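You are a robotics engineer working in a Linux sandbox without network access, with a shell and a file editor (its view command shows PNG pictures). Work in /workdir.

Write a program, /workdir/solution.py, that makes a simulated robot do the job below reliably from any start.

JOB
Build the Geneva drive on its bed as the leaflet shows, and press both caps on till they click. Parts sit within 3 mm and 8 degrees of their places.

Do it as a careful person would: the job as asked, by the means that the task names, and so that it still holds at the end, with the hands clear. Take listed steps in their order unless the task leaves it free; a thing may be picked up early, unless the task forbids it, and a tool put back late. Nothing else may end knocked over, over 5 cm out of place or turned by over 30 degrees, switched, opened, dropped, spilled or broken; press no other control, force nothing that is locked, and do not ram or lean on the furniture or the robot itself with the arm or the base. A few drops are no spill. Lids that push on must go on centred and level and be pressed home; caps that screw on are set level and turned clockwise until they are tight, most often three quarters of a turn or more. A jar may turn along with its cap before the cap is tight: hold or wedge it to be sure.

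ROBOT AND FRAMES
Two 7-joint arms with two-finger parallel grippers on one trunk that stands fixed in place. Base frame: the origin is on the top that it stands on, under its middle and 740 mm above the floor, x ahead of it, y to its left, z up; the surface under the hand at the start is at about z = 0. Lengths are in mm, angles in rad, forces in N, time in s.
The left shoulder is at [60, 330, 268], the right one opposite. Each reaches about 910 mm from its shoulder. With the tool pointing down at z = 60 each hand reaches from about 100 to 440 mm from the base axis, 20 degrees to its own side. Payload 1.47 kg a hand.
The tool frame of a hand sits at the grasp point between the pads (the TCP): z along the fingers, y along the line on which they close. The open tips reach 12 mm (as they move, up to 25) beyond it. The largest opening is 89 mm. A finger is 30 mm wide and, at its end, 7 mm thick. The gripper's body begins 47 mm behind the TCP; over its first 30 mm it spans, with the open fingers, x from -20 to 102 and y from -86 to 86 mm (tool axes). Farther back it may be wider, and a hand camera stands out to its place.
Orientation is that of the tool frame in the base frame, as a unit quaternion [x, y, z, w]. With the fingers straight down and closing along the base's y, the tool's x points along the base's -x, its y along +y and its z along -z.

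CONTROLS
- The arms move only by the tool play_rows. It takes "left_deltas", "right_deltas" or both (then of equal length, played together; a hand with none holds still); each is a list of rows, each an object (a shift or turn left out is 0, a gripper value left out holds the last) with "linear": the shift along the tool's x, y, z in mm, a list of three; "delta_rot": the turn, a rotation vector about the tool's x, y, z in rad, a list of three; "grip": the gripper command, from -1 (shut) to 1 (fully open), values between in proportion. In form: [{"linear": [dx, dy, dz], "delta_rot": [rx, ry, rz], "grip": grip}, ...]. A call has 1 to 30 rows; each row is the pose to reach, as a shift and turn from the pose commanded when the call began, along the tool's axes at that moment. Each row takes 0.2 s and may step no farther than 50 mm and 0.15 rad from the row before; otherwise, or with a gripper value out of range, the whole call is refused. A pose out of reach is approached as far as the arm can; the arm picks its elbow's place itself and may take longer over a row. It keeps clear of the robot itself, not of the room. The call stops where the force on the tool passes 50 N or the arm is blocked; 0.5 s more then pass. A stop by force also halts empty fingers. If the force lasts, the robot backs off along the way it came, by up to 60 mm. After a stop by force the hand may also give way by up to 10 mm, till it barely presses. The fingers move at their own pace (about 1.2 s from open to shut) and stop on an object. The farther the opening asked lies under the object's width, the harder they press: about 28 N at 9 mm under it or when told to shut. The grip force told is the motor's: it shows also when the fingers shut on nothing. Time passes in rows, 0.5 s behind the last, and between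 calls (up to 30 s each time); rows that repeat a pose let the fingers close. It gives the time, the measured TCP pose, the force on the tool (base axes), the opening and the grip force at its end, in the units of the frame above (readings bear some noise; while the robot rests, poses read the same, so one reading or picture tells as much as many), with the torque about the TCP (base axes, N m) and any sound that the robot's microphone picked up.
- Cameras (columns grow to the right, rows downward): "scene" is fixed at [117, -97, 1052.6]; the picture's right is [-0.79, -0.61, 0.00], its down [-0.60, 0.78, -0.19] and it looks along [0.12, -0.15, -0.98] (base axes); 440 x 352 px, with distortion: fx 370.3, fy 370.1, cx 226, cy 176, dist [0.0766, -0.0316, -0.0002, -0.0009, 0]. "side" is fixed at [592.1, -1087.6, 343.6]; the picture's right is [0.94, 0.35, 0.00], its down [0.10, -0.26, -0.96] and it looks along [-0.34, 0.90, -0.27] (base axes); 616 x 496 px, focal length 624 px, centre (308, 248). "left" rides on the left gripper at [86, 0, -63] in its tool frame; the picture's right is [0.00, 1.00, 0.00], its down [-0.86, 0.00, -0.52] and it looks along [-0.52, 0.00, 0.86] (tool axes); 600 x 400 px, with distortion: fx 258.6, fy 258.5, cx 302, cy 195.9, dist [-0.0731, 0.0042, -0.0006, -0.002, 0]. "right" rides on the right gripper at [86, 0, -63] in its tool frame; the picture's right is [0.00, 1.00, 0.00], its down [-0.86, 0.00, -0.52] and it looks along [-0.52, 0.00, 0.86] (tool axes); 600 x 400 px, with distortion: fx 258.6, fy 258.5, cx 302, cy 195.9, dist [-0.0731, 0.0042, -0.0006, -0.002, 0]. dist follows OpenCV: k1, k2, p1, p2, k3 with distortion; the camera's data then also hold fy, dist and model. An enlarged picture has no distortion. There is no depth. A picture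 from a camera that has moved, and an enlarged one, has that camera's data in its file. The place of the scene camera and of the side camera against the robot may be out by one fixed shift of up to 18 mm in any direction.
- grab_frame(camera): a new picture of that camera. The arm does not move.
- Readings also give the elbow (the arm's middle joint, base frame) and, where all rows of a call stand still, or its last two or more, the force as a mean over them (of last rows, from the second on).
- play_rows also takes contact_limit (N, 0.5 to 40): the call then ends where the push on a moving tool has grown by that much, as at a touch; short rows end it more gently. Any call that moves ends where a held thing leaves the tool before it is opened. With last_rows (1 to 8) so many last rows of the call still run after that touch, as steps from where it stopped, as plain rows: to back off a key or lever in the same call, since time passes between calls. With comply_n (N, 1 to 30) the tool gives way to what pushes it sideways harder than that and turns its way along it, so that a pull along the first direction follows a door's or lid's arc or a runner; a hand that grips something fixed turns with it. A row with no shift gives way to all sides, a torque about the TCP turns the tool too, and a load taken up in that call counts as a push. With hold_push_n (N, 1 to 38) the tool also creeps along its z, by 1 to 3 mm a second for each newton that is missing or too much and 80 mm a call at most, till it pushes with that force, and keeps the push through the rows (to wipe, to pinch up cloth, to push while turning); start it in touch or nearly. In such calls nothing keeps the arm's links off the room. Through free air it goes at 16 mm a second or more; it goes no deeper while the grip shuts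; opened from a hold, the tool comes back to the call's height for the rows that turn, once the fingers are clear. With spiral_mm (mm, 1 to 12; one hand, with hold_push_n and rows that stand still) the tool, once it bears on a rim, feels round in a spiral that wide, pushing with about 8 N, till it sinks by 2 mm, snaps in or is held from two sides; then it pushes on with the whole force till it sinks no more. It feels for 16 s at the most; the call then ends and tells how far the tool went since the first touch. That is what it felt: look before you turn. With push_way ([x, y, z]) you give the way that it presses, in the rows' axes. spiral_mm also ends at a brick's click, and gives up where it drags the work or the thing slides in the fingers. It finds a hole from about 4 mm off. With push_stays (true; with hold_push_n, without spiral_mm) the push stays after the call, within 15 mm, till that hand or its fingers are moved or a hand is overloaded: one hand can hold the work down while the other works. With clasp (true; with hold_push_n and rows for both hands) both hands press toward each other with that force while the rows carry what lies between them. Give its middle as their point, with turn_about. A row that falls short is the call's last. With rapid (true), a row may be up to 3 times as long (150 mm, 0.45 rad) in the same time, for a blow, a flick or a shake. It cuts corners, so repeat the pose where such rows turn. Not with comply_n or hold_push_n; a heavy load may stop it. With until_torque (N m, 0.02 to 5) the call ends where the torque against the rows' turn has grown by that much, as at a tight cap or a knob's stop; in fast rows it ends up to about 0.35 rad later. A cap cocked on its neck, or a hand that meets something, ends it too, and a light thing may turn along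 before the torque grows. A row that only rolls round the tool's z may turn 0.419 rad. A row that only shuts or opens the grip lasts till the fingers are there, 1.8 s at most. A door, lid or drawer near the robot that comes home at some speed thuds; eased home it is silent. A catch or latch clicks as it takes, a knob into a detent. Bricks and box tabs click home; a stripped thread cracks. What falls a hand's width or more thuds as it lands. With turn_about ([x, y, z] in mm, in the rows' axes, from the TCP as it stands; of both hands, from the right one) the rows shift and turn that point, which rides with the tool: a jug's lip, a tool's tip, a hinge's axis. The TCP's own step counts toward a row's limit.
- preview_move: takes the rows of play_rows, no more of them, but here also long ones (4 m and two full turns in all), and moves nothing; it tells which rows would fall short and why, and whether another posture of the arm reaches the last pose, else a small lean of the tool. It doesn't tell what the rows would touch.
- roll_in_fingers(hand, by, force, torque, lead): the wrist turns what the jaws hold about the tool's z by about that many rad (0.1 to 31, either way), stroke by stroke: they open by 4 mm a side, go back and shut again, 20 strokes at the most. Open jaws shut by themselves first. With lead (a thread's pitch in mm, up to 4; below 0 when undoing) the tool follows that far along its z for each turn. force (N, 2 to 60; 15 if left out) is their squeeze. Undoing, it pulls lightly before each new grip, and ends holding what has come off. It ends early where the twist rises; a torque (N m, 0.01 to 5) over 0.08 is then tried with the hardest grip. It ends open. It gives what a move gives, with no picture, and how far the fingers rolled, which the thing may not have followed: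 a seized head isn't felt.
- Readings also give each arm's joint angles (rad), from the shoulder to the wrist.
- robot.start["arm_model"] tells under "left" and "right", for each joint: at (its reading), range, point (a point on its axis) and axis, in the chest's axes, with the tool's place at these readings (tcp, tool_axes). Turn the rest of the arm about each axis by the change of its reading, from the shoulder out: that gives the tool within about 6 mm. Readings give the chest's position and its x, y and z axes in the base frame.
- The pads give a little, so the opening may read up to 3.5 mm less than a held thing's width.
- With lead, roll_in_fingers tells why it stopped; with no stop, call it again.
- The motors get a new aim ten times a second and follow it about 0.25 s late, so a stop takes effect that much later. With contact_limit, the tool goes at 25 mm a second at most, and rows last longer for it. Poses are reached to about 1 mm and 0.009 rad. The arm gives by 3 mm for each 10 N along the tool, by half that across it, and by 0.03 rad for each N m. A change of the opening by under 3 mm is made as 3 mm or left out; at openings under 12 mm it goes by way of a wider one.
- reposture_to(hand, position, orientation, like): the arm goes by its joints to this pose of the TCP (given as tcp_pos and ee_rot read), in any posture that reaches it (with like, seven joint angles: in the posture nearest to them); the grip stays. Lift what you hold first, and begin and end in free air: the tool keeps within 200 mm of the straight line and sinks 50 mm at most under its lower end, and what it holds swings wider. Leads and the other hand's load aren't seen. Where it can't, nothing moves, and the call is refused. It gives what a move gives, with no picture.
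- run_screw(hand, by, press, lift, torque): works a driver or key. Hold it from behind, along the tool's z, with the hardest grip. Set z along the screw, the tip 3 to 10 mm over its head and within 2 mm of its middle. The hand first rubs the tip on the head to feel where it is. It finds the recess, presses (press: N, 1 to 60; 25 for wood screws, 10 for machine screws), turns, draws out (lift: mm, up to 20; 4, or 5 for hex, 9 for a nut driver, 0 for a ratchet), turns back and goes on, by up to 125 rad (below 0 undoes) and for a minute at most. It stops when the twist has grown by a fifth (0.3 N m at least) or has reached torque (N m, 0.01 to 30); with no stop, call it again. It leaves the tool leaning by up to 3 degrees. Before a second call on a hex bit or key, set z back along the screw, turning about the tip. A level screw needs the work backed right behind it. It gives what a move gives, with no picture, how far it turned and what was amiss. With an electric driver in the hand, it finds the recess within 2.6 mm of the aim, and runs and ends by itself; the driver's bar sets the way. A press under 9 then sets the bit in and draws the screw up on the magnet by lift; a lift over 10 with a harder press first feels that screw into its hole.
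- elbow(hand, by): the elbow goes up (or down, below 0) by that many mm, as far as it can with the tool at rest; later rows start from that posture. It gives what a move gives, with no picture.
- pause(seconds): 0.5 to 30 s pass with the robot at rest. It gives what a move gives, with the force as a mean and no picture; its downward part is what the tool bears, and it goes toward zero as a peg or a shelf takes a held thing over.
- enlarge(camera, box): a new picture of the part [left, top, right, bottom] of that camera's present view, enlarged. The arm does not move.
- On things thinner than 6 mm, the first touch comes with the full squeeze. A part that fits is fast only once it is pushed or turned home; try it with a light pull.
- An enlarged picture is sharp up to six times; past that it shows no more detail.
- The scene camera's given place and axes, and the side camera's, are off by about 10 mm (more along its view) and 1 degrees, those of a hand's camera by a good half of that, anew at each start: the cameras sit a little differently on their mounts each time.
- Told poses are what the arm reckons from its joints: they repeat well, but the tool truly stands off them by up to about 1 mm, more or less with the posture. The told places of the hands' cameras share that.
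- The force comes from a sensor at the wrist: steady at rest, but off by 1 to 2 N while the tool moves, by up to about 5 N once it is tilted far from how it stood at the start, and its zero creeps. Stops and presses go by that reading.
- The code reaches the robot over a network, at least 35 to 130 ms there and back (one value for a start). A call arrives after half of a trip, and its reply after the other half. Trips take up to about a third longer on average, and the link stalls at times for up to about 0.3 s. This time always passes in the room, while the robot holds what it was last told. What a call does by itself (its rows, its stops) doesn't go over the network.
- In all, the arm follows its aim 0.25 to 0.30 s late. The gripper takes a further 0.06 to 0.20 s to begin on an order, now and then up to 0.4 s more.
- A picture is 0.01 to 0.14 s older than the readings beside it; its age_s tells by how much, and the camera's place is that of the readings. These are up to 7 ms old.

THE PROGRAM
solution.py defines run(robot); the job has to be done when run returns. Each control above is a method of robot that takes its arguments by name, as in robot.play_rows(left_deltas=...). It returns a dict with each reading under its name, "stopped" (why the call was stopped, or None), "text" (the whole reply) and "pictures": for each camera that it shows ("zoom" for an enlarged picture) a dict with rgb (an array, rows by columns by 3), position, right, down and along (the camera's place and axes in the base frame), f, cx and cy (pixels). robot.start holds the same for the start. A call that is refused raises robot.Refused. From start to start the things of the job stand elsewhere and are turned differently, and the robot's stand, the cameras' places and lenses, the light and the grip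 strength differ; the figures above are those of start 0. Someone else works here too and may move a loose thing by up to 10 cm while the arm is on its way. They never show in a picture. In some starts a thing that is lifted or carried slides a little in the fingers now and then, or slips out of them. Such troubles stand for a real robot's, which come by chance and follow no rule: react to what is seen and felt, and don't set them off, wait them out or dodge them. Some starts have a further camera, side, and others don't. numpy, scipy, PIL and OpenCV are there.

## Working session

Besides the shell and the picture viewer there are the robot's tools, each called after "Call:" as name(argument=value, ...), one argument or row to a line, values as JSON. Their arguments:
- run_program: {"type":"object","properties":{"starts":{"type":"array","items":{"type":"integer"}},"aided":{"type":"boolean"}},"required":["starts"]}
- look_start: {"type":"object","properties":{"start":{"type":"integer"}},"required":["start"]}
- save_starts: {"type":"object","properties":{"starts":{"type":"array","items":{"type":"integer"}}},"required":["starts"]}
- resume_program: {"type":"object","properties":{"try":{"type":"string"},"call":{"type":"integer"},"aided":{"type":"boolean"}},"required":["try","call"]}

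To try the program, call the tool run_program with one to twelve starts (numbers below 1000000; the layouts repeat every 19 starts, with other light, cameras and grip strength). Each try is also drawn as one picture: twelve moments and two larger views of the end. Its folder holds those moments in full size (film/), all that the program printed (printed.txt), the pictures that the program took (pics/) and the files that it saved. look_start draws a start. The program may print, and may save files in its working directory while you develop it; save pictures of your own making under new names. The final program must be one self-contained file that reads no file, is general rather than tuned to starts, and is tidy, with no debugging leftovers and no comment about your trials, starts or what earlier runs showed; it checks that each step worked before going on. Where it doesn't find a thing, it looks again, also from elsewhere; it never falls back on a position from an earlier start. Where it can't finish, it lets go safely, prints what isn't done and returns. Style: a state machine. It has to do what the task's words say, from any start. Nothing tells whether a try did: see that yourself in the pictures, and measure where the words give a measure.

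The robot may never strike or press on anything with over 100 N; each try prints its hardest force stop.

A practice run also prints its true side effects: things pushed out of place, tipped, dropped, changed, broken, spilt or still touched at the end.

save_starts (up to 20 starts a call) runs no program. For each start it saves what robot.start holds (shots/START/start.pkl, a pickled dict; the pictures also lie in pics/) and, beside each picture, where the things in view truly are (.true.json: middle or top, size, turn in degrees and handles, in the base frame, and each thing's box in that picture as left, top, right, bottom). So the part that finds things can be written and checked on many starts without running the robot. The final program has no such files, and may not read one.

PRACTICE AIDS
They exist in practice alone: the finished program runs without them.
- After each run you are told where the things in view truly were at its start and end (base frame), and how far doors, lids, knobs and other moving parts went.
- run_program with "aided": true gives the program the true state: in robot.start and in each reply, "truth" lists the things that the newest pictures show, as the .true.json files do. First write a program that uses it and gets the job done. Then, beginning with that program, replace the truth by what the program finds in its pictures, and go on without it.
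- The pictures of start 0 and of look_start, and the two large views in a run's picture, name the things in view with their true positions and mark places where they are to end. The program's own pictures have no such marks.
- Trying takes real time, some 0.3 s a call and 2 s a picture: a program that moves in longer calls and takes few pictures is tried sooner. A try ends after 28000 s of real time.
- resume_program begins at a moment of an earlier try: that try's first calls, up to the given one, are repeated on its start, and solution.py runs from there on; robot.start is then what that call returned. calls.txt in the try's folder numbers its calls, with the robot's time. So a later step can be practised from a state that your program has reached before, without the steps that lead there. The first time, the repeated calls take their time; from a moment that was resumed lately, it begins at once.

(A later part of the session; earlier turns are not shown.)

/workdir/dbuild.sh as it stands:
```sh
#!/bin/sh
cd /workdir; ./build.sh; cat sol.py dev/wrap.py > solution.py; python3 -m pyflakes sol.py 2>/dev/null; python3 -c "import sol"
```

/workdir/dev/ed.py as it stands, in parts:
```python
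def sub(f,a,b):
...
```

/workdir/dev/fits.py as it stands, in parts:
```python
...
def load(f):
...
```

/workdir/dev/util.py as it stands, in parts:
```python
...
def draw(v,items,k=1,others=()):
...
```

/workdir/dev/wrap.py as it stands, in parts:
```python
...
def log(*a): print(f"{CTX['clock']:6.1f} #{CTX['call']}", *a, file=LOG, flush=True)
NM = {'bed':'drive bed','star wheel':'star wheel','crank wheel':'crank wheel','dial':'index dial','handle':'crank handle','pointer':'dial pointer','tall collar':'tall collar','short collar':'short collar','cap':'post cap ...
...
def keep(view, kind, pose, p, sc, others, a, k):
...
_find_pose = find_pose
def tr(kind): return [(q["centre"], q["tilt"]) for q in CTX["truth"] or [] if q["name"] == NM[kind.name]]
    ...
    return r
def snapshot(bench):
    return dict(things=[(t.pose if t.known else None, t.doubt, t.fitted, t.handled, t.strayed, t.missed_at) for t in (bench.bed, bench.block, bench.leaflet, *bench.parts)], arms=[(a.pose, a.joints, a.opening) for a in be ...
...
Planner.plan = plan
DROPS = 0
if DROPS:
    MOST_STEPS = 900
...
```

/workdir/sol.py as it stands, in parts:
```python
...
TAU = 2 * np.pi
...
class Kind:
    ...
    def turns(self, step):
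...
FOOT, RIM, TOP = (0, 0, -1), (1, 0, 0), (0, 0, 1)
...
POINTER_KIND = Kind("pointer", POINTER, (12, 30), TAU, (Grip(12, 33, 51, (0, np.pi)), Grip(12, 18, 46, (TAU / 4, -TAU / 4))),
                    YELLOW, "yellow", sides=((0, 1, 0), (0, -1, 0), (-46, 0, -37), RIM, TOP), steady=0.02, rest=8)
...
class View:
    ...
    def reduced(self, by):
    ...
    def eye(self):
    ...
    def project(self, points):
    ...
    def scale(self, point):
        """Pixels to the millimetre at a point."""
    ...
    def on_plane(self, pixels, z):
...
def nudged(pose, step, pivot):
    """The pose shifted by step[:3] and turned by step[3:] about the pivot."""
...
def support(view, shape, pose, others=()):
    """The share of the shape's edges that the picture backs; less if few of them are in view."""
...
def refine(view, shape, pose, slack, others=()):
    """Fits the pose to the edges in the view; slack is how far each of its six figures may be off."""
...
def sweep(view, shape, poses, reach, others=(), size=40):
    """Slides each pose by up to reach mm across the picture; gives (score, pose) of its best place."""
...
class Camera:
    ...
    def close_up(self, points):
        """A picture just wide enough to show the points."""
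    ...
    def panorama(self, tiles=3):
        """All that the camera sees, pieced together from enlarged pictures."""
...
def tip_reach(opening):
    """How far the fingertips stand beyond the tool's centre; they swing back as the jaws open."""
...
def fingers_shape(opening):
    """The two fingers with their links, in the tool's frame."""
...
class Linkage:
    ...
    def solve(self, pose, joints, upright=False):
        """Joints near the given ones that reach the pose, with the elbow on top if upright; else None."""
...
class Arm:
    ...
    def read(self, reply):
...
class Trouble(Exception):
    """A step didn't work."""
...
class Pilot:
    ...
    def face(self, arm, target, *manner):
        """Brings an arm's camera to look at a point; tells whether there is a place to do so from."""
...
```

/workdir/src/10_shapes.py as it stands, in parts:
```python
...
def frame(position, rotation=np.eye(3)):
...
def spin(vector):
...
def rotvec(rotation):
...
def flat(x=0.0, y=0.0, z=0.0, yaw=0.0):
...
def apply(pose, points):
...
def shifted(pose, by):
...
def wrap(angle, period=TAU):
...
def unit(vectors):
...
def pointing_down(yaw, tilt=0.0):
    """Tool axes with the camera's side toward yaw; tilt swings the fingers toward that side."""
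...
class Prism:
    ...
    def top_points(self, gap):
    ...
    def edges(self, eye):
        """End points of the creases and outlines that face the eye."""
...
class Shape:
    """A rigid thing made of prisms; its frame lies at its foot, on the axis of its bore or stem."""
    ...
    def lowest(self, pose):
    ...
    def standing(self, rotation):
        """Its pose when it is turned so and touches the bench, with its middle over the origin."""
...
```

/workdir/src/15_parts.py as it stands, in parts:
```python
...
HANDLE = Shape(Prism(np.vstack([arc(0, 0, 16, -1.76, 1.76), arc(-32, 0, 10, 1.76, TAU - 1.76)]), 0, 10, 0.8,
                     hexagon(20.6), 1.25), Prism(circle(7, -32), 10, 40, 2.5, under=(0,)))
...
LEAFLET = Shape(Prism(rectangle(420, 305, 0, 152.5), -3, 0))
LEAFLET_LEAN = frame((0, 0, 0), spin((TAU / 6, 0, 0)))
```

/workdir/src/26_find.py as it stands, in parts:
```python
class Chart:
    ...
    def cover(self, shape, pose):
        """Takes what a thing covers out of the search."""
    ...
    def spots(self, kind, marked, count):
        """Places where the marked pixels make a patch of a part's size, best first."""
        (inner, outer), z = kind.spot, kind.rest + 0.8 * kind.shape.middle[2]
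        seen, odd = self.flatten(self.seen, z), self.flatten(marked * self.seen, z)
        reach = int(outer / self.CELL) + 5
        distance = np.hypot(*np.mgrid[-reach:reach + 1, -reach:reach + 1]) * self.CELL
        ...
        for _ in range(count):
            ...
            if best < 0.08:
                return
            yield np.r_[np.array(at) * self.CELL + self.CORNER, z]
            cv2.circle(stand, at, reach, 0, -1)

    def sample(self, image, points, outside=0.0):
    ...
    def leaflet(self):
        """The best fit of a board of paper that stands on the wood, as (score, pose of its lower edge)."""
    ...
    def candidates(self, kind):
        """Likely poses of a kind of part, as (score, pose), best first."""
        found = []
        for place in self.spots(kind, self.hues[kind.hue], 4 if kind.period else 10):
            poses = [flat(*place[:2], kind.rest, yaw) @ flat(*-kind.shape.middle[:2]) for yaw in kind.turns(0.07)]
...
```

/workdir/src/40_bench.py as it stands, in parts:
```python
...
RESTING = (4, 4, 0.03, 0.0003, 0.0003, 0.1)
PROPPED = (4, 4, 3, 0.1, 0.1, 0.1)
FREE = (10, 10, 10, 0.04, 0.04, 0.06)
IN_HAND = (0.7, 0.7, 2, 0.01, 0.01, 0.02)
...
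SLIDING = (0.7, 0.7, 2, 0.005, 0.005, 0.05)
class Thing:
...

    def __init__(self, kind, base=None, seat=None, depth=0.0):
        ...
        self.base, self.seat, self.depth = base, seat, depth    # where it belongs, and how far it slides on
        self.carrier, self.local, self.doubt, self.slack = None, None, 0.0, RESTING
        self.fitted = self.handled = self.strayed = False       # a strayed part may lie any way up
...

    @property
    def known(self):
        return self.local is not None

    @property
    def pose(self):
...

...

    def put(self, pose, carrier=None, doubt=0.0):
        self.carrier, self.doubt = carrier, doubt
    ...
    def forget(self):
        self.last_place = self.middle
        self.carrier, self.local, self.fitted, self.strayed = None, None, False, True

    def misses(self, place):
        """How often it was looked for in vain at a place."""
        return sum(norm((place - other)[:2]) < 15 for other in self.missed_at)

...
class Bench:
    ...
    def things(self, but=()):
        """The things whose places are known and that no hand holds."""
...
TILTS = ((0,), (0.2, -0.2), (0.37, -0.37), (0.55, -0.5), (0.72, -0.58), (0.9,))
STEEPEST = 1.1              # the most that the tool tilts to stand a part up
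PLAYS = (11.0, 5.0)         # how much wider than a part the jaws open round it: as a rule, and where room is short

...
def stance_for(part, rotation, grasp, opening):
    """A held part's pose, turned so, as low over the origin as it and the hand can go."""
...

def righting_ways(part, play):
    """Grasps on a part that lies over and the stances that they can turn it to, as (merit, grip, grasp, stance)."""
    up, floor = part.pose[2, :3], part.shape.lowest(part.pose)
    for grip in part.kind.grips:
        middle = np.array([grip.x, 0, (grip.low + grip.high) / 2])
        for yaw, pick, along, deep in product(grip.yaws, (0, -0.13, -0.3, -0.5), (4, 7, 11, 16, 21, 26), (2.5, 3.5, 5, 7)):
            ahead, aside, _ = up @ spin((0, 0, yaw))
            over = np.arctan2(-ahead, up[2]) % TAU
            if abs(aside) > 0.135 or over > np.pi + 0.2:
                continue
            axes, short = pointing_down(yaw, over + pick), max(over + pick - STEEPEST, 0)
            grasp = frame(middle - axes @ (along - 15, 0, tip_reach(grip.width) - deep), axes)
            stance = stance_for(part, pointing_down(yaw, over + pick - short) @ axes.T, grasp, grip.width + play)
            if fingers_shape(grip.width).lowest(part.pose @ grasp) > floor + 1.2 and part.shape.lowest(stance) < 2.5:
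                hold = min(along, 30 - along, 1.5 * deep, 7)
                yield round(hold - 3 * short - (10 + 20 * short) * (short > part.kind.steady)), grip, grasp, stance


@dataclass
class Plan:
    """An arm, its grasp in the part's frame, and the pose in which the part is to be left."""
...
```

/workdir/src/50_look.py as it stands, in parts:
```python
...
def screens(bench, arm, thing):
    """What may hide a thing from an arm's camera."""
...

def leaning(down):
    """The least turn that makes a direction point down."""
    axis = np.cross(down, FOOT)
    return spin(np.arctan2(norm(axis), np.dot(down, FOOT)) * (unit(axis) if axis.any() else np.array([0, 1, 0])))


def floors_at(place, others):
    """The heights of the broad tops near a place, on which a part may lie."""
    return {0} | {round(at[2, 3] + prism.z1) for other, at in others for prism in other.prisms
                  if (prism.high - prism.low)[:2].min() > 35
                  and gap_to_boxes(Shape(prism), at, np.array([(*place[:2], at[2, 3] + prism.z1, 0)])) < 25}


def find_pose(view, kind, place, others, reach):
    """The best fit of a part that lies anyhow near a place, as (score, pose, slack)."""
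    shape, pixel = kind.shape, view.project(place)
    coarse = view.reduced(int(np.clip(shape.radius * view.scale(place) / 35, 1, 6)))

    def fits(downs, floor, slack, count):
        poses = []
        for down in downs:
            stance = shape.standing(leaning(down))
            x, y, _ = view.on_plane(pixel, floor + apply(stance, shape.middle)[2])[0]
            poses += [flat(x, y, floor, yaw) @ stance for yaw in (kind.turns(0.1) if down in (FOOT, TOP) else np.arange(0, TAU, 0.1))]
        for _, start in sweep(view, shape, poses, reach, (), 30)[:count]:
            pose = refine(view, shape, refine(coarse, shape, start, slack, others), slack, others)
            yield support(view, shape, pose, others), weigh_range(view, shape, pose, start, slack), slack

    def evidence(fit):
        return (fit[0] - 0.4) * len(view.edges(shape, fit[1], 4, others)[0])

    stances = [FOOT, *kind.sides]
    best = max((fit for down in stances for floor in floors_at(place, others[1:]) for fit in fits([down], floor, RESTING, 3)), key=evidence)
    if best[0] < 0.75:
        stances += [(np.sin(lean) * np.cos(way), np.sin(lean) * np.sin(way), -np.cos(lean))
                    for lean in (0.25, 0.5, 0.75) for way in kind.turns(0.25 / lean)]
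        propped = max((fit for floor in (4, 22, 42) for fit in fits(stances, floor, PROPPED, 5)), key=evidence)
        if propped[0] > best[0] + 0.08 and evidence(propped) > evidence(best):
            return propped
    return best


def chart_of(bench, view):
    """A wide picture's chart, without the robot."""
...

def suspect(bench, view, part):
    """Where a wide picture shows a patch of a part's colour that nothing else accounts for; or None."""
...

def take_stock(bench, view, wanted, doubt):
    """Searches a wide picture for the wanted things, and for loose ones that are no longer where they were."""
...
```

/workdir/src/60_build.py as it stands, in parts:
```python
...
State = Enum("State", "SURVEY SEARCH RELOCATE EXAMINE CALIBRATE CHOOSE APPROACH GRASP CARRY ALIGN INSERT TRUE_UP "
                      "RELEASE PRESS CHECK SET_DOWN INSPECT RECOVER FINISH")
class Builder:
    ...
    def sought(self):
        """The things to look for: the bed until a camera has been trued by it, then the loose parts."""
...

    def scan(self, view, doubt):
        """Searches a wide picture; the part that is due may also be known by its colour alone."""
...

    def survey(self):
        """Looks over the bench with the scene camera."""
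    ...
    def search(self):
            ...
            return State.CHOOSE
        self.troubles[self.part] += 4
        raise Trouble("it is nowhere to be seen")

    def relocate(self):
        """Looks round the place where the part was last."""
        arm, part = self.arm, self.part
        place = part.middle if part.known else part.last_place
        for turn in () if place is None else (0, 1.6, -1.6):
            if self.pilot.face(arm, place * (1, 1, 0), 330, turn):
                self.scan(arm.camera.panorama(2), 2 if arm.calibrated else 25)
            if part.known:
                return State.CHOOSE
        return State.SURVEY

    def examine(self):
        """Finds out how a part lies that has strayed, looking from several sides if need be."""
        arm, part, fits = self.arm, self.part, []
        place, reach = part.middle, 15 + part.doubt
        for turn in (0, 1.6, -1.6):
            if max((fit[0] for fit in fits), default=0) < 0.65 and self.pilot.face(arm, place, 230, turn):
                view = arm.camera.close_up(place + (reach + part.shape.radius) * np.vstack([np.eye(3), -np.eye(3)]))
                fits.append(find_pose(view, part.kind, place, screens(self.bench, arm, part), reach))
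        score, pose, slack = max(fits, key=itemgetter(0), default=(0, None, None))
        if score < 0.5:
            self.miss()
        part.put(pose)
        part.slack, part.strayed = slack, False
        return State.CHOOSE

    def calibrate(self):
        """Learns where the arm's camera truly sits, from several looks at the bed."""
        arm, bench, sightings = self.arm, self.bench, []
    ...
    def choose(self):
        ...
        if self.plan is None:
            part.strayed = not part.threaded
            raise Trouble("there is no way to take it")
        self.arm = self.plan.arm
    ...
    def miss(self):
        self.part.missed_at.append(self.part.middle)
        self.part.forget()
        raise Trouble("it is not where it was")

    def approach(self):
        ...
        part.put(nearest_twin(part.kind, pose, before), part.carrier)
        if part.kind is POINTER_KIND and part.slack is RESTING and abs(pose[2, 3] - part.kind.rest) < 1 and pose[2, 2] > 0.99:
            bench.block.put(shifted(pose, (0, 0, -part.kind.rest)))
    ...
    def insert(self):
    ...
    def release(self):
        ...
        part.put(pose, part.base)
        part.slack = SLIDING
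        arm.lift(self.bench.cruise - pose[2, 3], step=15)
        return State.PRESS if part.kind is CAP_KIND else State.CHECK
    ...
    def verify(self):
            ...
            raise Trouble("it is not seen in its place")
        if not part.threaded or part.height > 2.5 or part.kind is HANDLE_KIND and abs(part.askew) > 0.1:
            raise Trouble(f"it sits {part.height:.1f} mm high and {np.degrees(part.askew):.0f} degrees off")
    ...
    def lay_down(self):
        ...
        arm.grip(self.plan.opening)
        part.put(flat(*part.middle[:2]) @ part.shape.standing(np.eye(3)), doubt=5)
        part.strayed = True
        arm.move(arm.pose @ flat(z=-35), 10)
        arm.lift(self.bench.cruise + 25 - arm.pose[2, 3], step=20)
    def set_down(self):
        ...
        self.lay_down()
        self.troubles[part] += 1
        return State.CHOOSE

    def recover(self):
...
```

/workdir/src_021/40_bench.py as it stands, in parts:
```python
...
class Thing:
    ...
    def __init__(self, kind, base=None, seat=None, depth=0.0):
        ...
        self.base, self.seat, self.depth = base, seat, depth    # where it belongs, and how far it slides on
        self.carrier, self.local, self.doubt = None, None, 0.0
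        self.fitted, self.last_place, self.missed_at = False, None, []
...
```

```bash
cd /workdir; python3 - <<'E'
import sys; sys.path.insert(0,'dev')
from ed import sub
s=open('src/50_look.py').read()
a=s.index('def leaning'); b=s.index('def chart_of')
s=s[:a]+'''def leaning(down):
    """The least turn that makes a direction point down."""
    axis = np.cross(down, FOOT)
    return spin(np.arctan2(norm(axis), np.dot(down, FOOT)) * (unit(axis) if axis.any() else np.array([0, 1, 0])))


def closed_in(view, shape, pose):
    """A rough pose drawn to the edges in a view."""
    coarse = view.reduced(int(np.clip(shape.radius * view.scale(pose[:3, 3]) / 35, 1, 6)))
    for picture in (coarse, coarse, view):
        pose = refine(picture, shape, pose, TUMBLED)
    return pose


def guesses(view, kind, place, reach):
    """The likeliest poses of a part that lies anyhow near a place, as one view has them."""
    shape, pixel = kind.shape, view.project(place)

    def swept(downs, floor, step, size):
        poses = []
        for down in downs:
            stance = shape.standing(leaning(down))
            x, y, _ = view.on_plane(pixel, floor + apply(stance, shape.middle)[2])[0]
            poses += [flat(x, y, floor, yaw) @ stance for yaw in (kind.turns(step) if down in (FOOT, TOP) else np.arange(0, TAU, step))]
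        return [pose for _, pose in sweep(view, shape, poses, reach, (), size)]

    slants = [(np.sin(lean) * np.cos(way), np.sin(lean) * np.sin(way), -np.cos(lean))
              for lean in np.arange(0.3, np.pi if kind.sides else 1, 0.35) for way in kind.turns(0.35 / np.sin(lean))]
    starts = [pose for down in (FOOT, *kind.sides) for floor in (0, 18, 40) for pose in swept([down], floor, 0.1, 30)[:2]]
    poses = [closed_in(view, shape, pose) for pose in starts + swept(slants, 10, 0.2, 16)[:50]]
    poses.sort(key=lambda pose: (0.4 - support(view, shape, pose)) * len(view.edges(shape, pose, 4)[0]))
    return [pose for k, pose in enumerate(poses) if all(abs(pose - other)[:3, 2].max() > 0.1 for other in poses[:k])][:5] + poses[1:3]


def triangulate(views, shape, poses):
    """One pose from those that several views give."""
    middles = np.array([apply(pose, shape.middle) for pose in poses])
    across = np.array([np.eye(3) - 0.99 * np.outer(ray, ray) for ray in unit(middles - [view.eye for view in views])])
    middle = np.linalg.solve(across.sum(0), np.einsum("kij,kj", across, middles))
    rotation = Rotation.from_matrix([pose[:3, :3] for pose in poses]).mean().as_matrix()
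    return frame(middle - rotation @ shape.middle, rotation)


def find_pose(looks, kind, place, reach):
    """The best fit to several (view, screens) of a part that lies anyhow near a place, as (score, pose)."""
    shape, views, fits = kind.shape, [view for view, _ in looks], []
    for pose in [pose for view in views for pose in guesses(view, kind, place, reach)]:
        pose = triangulate(views, shape, [closed_in(view, shape, sweep(view, shape, [pose], reach, (), 25)[0][1]) for view in views])
        for _ in range(2):
            seen = [refine(view, shape, pose, SETTLED, others) for view, others in looks]
            pose = triangulate(views, shape, seen)
        backed, shown, whole = np.sum([np.array([support(view, shape, at, others), 1, 0]) * len(view.edges(shape, at, 4, others)[0])
                                       + (0, 0, len(view.edges(shape, at, 4)[0])) for (view, others), at in zip(looks, seen)], axis=0)
        fits.append((backed - 0.4 * max(shown, whole / 2), backed / max(shown, whole / 2, 1), pose))
    _, score, pose = max(fits, key=itemgetter(0))
    if abs(pose[2, 2]) > 0.997:
        pose = nudged(pose, np.r_[0, 0, 0, rotvec(leaning(-pose[:3, 2] * np.sign(pose[2, 2])))], apply(pose, shape.middle))
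    return score, shifted(pose, (0, 0, -shape.lowest(pose) * (shape.lowest(pose) < 3)))


'''+s[b:]
a=s.index('def suspect'); b=s.index('def take_stock')
s=s[:a]+'''def leads(bench, view, part):
    """Where a wide picture hints at a strayed part, by its shape or its colour alone, as (strength, place)."""
    chart = chart_of(bench, view)
    likeness = chart.likeness(part.kind.tint)
    if bench.leaflet.known:
        chart.cover(LEAFLET, bench.leaflet.pose @ LEAFLET_LEAN)
    alike = [(Shape(prism), thing.pose) for thing in bench.things() for prism in thing.shape.prisms
             if chart.sample(likeness, apply(thing.pose, prism.top_points(3))).mean() > 0.4]
    for shape, pose in alike:
        chart.cover(shape, pose)
    found = list(chart.spots(part.kind, likeness, 6))
    for thing in bench.things():
        chart.cover(thing.shape, thing.pose)
    return found + [(score + 0.3, apply(pose, part.shape.middle)) for score, pose in chart.candidates(part.kind) if score > 0.53]


'''+s[b:]
open('src/50_look.py','w').write(s)
sub('src/26_find.py','''"""Places where the marked pixels make a patch of a part's size, best first."""''','''"""Where the marked pixels make a patch of a part's size, as (strength, place), best first."""''')
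sub('src/26_find.py','yield np.r_[np.array(at)','yield best, np.r_[np.array(at)')
sub('src/26_find.py','for place in self.spots','for _, place in self.spots')
sub('src/40_bench.py','PROPPED = (4, 4, 3, 0.1, 0.1, 0.1)\n','TUMBLED = (4, 4, 6, 0.2, 0.2, 0.2)\nSETTLED = (1, 1, 1, 0.02, 0.02, 0.02)\n')
sub('src/40_bench.py','''self.carrier, self.local, self.doubt, self.slack = None, None, 0.0, RESTING''','''self.carrier, self.local, self.doubt = None, None, 0.0''')
sub('src/40_bench.py','''    def put(self, pose, carrier=None''','''    @property
    def slack(self):
        return SLIDING if self.threaded else RESTING

    def put(self, pose, carrier=None''')
sub('src/40_bench.py','''        self.last_place = self.middle
''','''        self.last_place = self.last_place if self.strayed else self.middle
''')
s=open('src/40_bench.py').read()
a=s.index('def righting_ways'); b=s.index('@dataclass\nclass Plan')
s=s[:a]+'''def righting_ways(part, play):
    """Grasps on a part that lies over and the stances that they can turn it to, as (merit, grip, grasp, stance)."""
    up, floor = part.pose[2, :3], part.shape.lowest(part.pose)
    for grip, yaw, pick in ((grip, yaw, pick) for grip in part.kind.grips for yaw in grip.yaws for pick in PICKS):
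        ahead, aside, _ = up @ spin((0, 0, yaw))
        tilt = wrap(np.arctan2(-ahead, up[2]) - 0.3) + 0.3 + pick
        axes, end = pointing_down(yaw, tilt), np.clip(tilt, *STEEPEST)
        middle, short, ways = np.array([grip.x, 0, (grip.low + grip.high) / 2]), abs(tilt - end), []
        for along, deep in product((4, 7, 11, 15, 19, 23, 26), (2.5, 3.5, 5, 7)) if abs(aside) < 0.72 else ():
            grasp = frame(middle - axes @ (along - 15, 0, tip_reach(grip.width) - deep), axes)
            stance = stance_for(part, pointing_down(yaw, end) @ axes.T, grasp, grip.width + play)
            if fingers_shape(grip.width).lowest(part.pose @ grasp) > floor + 1.2 and part.shape.lowest(stance) < 2.5:
                hold = min(along, 30 - along, 1.5 * deep, 7) - 10 * abs(aside)
                ways.append((round(hold - 3 * short - (10 + 20 * short) * (short > part.kind.steady)), grip, grasp, stance))
        yield from sorted(ways, key=lambda way: -way[0])[:5]


'''+s[b:]
s=s.replace('''STEEPEST = 1.1              # the most that the tool tilts to stand a part up
''','''PICKS = (-0.5, -0.3, -0.13, 0, 0.3, 0.6, 0.9)       # the tool's tilts for taking a part that lies over
STEEPEST = (-0.55, 1.1)                             # and the most that it tilts to stand it up
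''').replace('PLAYS = (11.0, 5.0)         # how','PLAYS = (11.0, 5.0)     # how')
open('src/40_bench.py','w').write(s)

s=open('src/60_build.py').read()
a=s.index('    def scan('); b=s.index('    def survey')
s=s[:a]+'''    def scan(self, view, doubt, within=np.inf):
        """Searches a wide picture; for a strayed part it takes up the best lead that is near enough to its last place."""
        part, lost = self.part, self.part and self.part.strayed
        take_stock(self.bench, view, [thing for thing in self.sought() if not (lost and thing is part)], doubt)
        if lost and not part.known:
            hints = [(norm((place - part.last_place)[:2]), strength, part.misses(place), place)
                     for strength, place in leads(self.bench, view, part) + [(0.2, part.last_place * (1, 1, 0) + (0, 0, 10))]]
            rated = [(min(away, 250) - 200 * strength + 120 * misses, place) for away, strength, misses, place in hints
                     if away < within and misses < 2]
            if rated:
                part.put(frame(min(rated, key=itemgetter(0))[1] - part.shape.middle), doubt=doubt + 10)

'''+s[b:]
a=s.index('    def relocate('); b=s.index('    def calibrate')
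s=s[:a]+'''    def relocate(self):
        """Looks round the place where the part was last."""
        arm, part = self.arm, self.part
        if part.known:
            part.forget()
        for turn in () if part.last_place is None else (0, 1.6, -1.6):
            if self.pilot.face(arm, part.last_place * (1, 1, 0), 330, turn):
                self.scan(arm.camera.panorama(2), 2 if arm.calibrated else 25, 220)
            if part.known:
                return State.CHOOSE
        return State.SURVEY

    def examine(self):
        """Finds out how a strayed part lies, looking from several sides."""
        arm, part, looks = self.arm, self.part, []
        place, reach = part.middle, 20 + part.doubt
        for turn in (0, 1.6, -1.6):
            if self.pilot.face(arm, place, 230, turn):
                view = arm.camera.close_up(place + (reach + part.shape.radius) * np.vstack([np.eye(3), -np.eye(3)]))
                looks.append((view, screens(self.bench, arm, part)))
        score, pose = find_pose(looks, part.kind, place, reach) if looks else (0, None)
        if score < 0.55:
            self.miss()
        part.put(pose)
        part.strayed = False
        return State.CHOOSE

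'''+s[b:]
open('src/60_build.py','w').write(s)
sub('src/60_build.py','''        self.troubles[self.part] += 4
''','''        self.troubles[self.part] += 3
        for thing in self.sought():
            thing.missed_at = []
''')
sub('src/60_build.py','''            part.strayed = not part.threaded
            raise Trouble("there is no way to take it")''','''            raise Trouble("there is no way to take it")''')
sub('src/60_build.py','''        if part.kind is POINTER_KIND and part.slack is RESTING and abs(pose[2, 3] - part.kind.rest) < 1 and pose[2, 2] > 0.99:''','''        if part.kind is POINTER_KIND and not part.handled:''')
sub('src/60_build.py','''        part.slack = SLIDING
''','')
sub('src/60_build.py','''        part.put(flat(*part.middle[:2]) @ part.shape.standing(np.eye(3)), doubt=5)
        part.strayed = True
''','''        part.forget()
''')
sub('src/60_build.py','''        self.troubles[part] += 1
        return State.CHOOSE
''','''        self.troubles[part] += 1
        return State.RELOCATE
''')
sub('src/60_build.py','part.height > 2.5 or part.kind is HANDLE','part.height > 4 or part.kind is HANDLE')
# dev wrapper
s=open('dev/wrap.py').read()
a=s.index('def find_pose'); b=s.index('def snapshot')
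s=s[:a]+'''def pack(view): return dict(raw=cv2.imencode(".jpg", np.ascontiguousarray(np.clip(view.rgb, 0, 255).astype(np.uint8)[:, :, ::-1]), [cv2.IMWRITE_JPEG_QUALITY, 98])[1], cam=view.pose, f=view.f, centre=view.centre)
def named(others): return [(next((n for n, v in globals().items() if v is s and n.isupper()), "FINGERS"), at) for s, at in others]
def find_pose(looks, kind, place, reach):
    t = time.process_time(); sc, p = _find_pose(looks, kind, place, reach)
    for view, others in looks: keep(view, kind, flat(*place - kind.shape.middle), p, sc, others, (reach,), {})
    pickle.dump(dict(last=CTX["n"], count=len(looks), place=place, reach=reach, kind=kind.name, truth=CTX["truth"]), open(f"exam{CTX['n']:03d}.pkl", "wb"))
    log(f"  POSE{CTX['n']} {kind.name} {sc:.2f}", "at", apply(p, kind.shape.middle), f"tilt {np.degrees(np.arccos(p[2, 2].clip(-1, 1))):.0f}", "true", tr(kind), f"{time.process_time() - t:.1f}s")
    return sc, p
_leads = leads
def leads(bench, view, part):
    r = _leads(bench, view, part); log(f"  LEADS{CTX['n']}", part.kind.name, "last", part.last_place[:2].round(), " ".join(f"{s:.2f}{p[:2].round()}" for s, p in r), "true", tr(part.kind))
    pickle.dump(dict(**pack(view), truth=CTX["truth"], part=bench.parts.index(part), last=part.last_place, state=snapshot(bench)), open(f"wide{CTX['n']:03d}.pkl", "wb"))
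    return r
'''+s[b:]
open('dev/wrap.py','w').write(s)
E
./dbuild.sh
cat > dev/fp.py <<'E'
# find_pose on stored views: python3 dev/fp.py RUN:n1,n2,n3 ...
from fits import *
import sys
from pl import NM
ims=[]
for a in sys.argv[1:]:
    r,ns=a.split(':'); D=[load(f'runs/{r}/fit{int(n):03d}.pkl') for n in ns.split(',')]; K=D[0]['K']
    t=time.time(); sc,p=find_pose([(d['view'],d['screens']) for d in D],K,apply(D[0]['start'],K.shape.middle),32)
    T=[q for q in D[-1]['truth'] or [] if q['name']==NM[K.name]]
    print(a,K.name,f'{sc:.2f}',apply(p,K.shape.middle),f'tilt {np.degrees(np.arccos(p[2,2].clip(-1,1))):.0f} {time.time()-t:.1f}s',[(q['centre'],q['tilt']) for q in T])
    ims+=[cv2.resize(draw(d['view'],[(K.shape,p)],1,d['screens']),(600,400)) for d in D]
c=2 if len(ims) in(2,4) else 3
while len(ims)%c: ims.append(0*ims[0])
cv2.imwrite('v/m.jpg',np.vstack([np.hstack(ims[i:i+c]) for i in range(0,len(ims),c)]))
E
python3 dev/fp.py 022_start14:119,120,121 022_start14:126,127,128 022_start14:113,114,115 022_start5:78,79 022_start14:131,132,133 022_start14:91,92,93 022_start14:96,97,98 022_start16:18,19,20 021_start5:98,99 021_start5:95,96
```

```text
022_start14:119,120,121 pointer 0.69 [202.36 101.66  16.11] tilt 70 19.8s [([203.0, 101.0, 17.0], 73)]
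022_start14:126,127,128 pointer 0.67 [202.37 101.55  16.27] tilt 71 20.6s [([203.0, 101.0, 17.0], 73)]
022_start14:113,114,115 pointer 0.70 [202.56 101.5   16.11] tilt 70 19.3s [([203.0, 101.0, 17.0], 73)]
022_start5:78,79 pointer 0.67 [266.64  61.06  25.86] tilt 43 12.0s [([267.0, 60.0, 24.0], 43)]
022_start14:131,132,133 pointer 0.00 [ 394.32 -395.02   52.27] tilt 172 19.2s [([203.0, 101.0, 17.0], 73)]
022_start14:91,92,93 pointer 0.26 [  73.93 -413.98   73.96] tilt 97 18.2s [([203.0, 101.0, 17.0], 73)]
022_start14:96,97,98 pointer 0.44 [  19.31 -454.86   18.7 ] tilt 66 18.0s [([203.0, 101.0, 17.0], 73)]
022_start16:18,19,20 short collar 0.37 [ 372.46 -224.53   13.38] tilt 66 9.4s [([460.0, -201.0, 4.0], 0)]
021_start5:98,99 cap 0.85 [ 479.43 -369.71    7.5 ] tilt 180 5.2s [([314.0, -160.0, 74.0], 0), ([479.0, -369.0, 8.0], 180)]
021_start5:95,96 cap 0.87 [ 529.29 -363.56    7.5 ] tilt 0 5.6s [([314.0, -160.0, 74.0], 0), ([529.0, -363.0, 8.0], 0)]
```

```bash
cd /workdir; python3 - <<'E'
import sys; sys.path.insert(0,'dev')
from ed import sub
sub('src/60_build.py','''            hints = [(norm((place - part.last_place)[:2]), strength, part.misses(place), place)
                     for strength, place in leads(self.bench, view, part) + [(0.2, part.last_place * (1, 1, 0) + (0, 0, 10))]]
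            rated = [(min(away, 250) - 200 * strength + 120 * misses, place) for away, strength, misses, place in hints
                     if away < within and misses < 2]
''','''            below = [] if part.misses(part.last_place) else [(0, np.r_[part.last_place[:2], 10])]
            hints = [(norm((place - part.last_place)[:2]), strength, part.misses(place), place)
                     for strength, place in leads(self.bench, view, part) + below]
            rated = [(min(away, 250) - 200 * strength + 120 * misses, place) for away, strength, misses, place in hints
                     if away < within and misses < 2]
''')
sub('src/40_bench.py','(place - other)[:2]) < 15','(place - other)[:2]) < 22')
sub('dev/wrap.py','DROPS = 0\n','DROPS = 1\n')
E
./dbuild.sh; timeout 550 python3 dev/upt.py 0
```

```text
0 roller (1, 0, 0) r 0>63 p27 z1.3 1s | r 0>63 p27 z1.3 0s | r 0>63 p27 z1.3 0s | r 0>63 p27 z1.3 1s
0 cap (1, 0, 0) r 0>63 p27 z0.0 1s | r 0>63 p27 z0.0 1s | l 7>63 p20 z0.0 1s | r 0>63 p27 z0.0 1s
0 cap (0, 0, 1) r 7>63 p110 z0.0 1s | r 7>63 p110 z0.0 1s | r 7>63 p110 z0.0 1s | r 7>63 p110 z0.2 1s
0 short collar (1, 0, 0) r 0>63 p27 z0.0 0s | r 15>63 p27 z0.0 0s | r 0>63 p27 z0.0 0s | l 7>63 p20 z1.1 0s
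0 tall collar (1, 0, 0) r 0>63 p27 z0.0 0s | r 0>63 p27 z0.0 0s | r 34>32 p24 z1.1 1s | r 34>32 p24 z1.1 1s
0 pointer (0, 1, 0) r 29>61 p0 z0.0 1s | r 34>32 p24 z-0.0 1s | r 29>61 p0 z0.0 1s | r 29>61 p0 z0.0 1s
0 pointer (0, -1, 0) r 29>61 p0 z0.0 1s | r 29>61 p0 z0.0 1s | r 29>61 p0 z0.0 1s | r 34>32 p24 z-0.0 1s
0 pointer (-46, 0, -37) rF 30>21 p0 z15.0 0s | rF 51>0 p0 z15.0 0s | rF 20>32 p0 z15.0 0s | rF 51>0 p0 z15.0 0s
0 pointer (1, 0, 0) r 17>63 p10 z0.0 1s | r 29>61 p0 z0.0 1s | r 34>32 p24 z0.0 1s | r 29>61 p0 z0.0 1s
0 pointer (0, 0, 1) r 29>63 p88 z2.0 1s | r 29>63 p88 z0.0 1s | r 29>63 p88 z2.0 1s | r 29>63 p88 z0.0 1s
0 pointer (0, 0, -1) rF 0>0 p0 z15.0 0s | rF 0>0 p0 z15.0 0s | rF 0>0 p0 z15.0 0s | rF 0>0 p0 z15.0 0s
0 handle (-0.19, 0.98, 0.11) NONE 1s | NONE 1s | r 20>63 p51 z0.0 1s | r 11>63 p33 z0.0 1s
0 handle (-0.19, -0.98, 0.11) r 18>32 p82 z-0.0 1s | r 19>63 p34 z0.0 1s | NONE 1s | r 11>63 p33 z0.0 1s
0 handle (0.57, 0, 0.82) r 29>63 p54 z0.0 1s | r 29>63 p54 z0.3 1s | r 52>32 p62 z0.0 1s | r 17>32 p131 z1.1 2s
```

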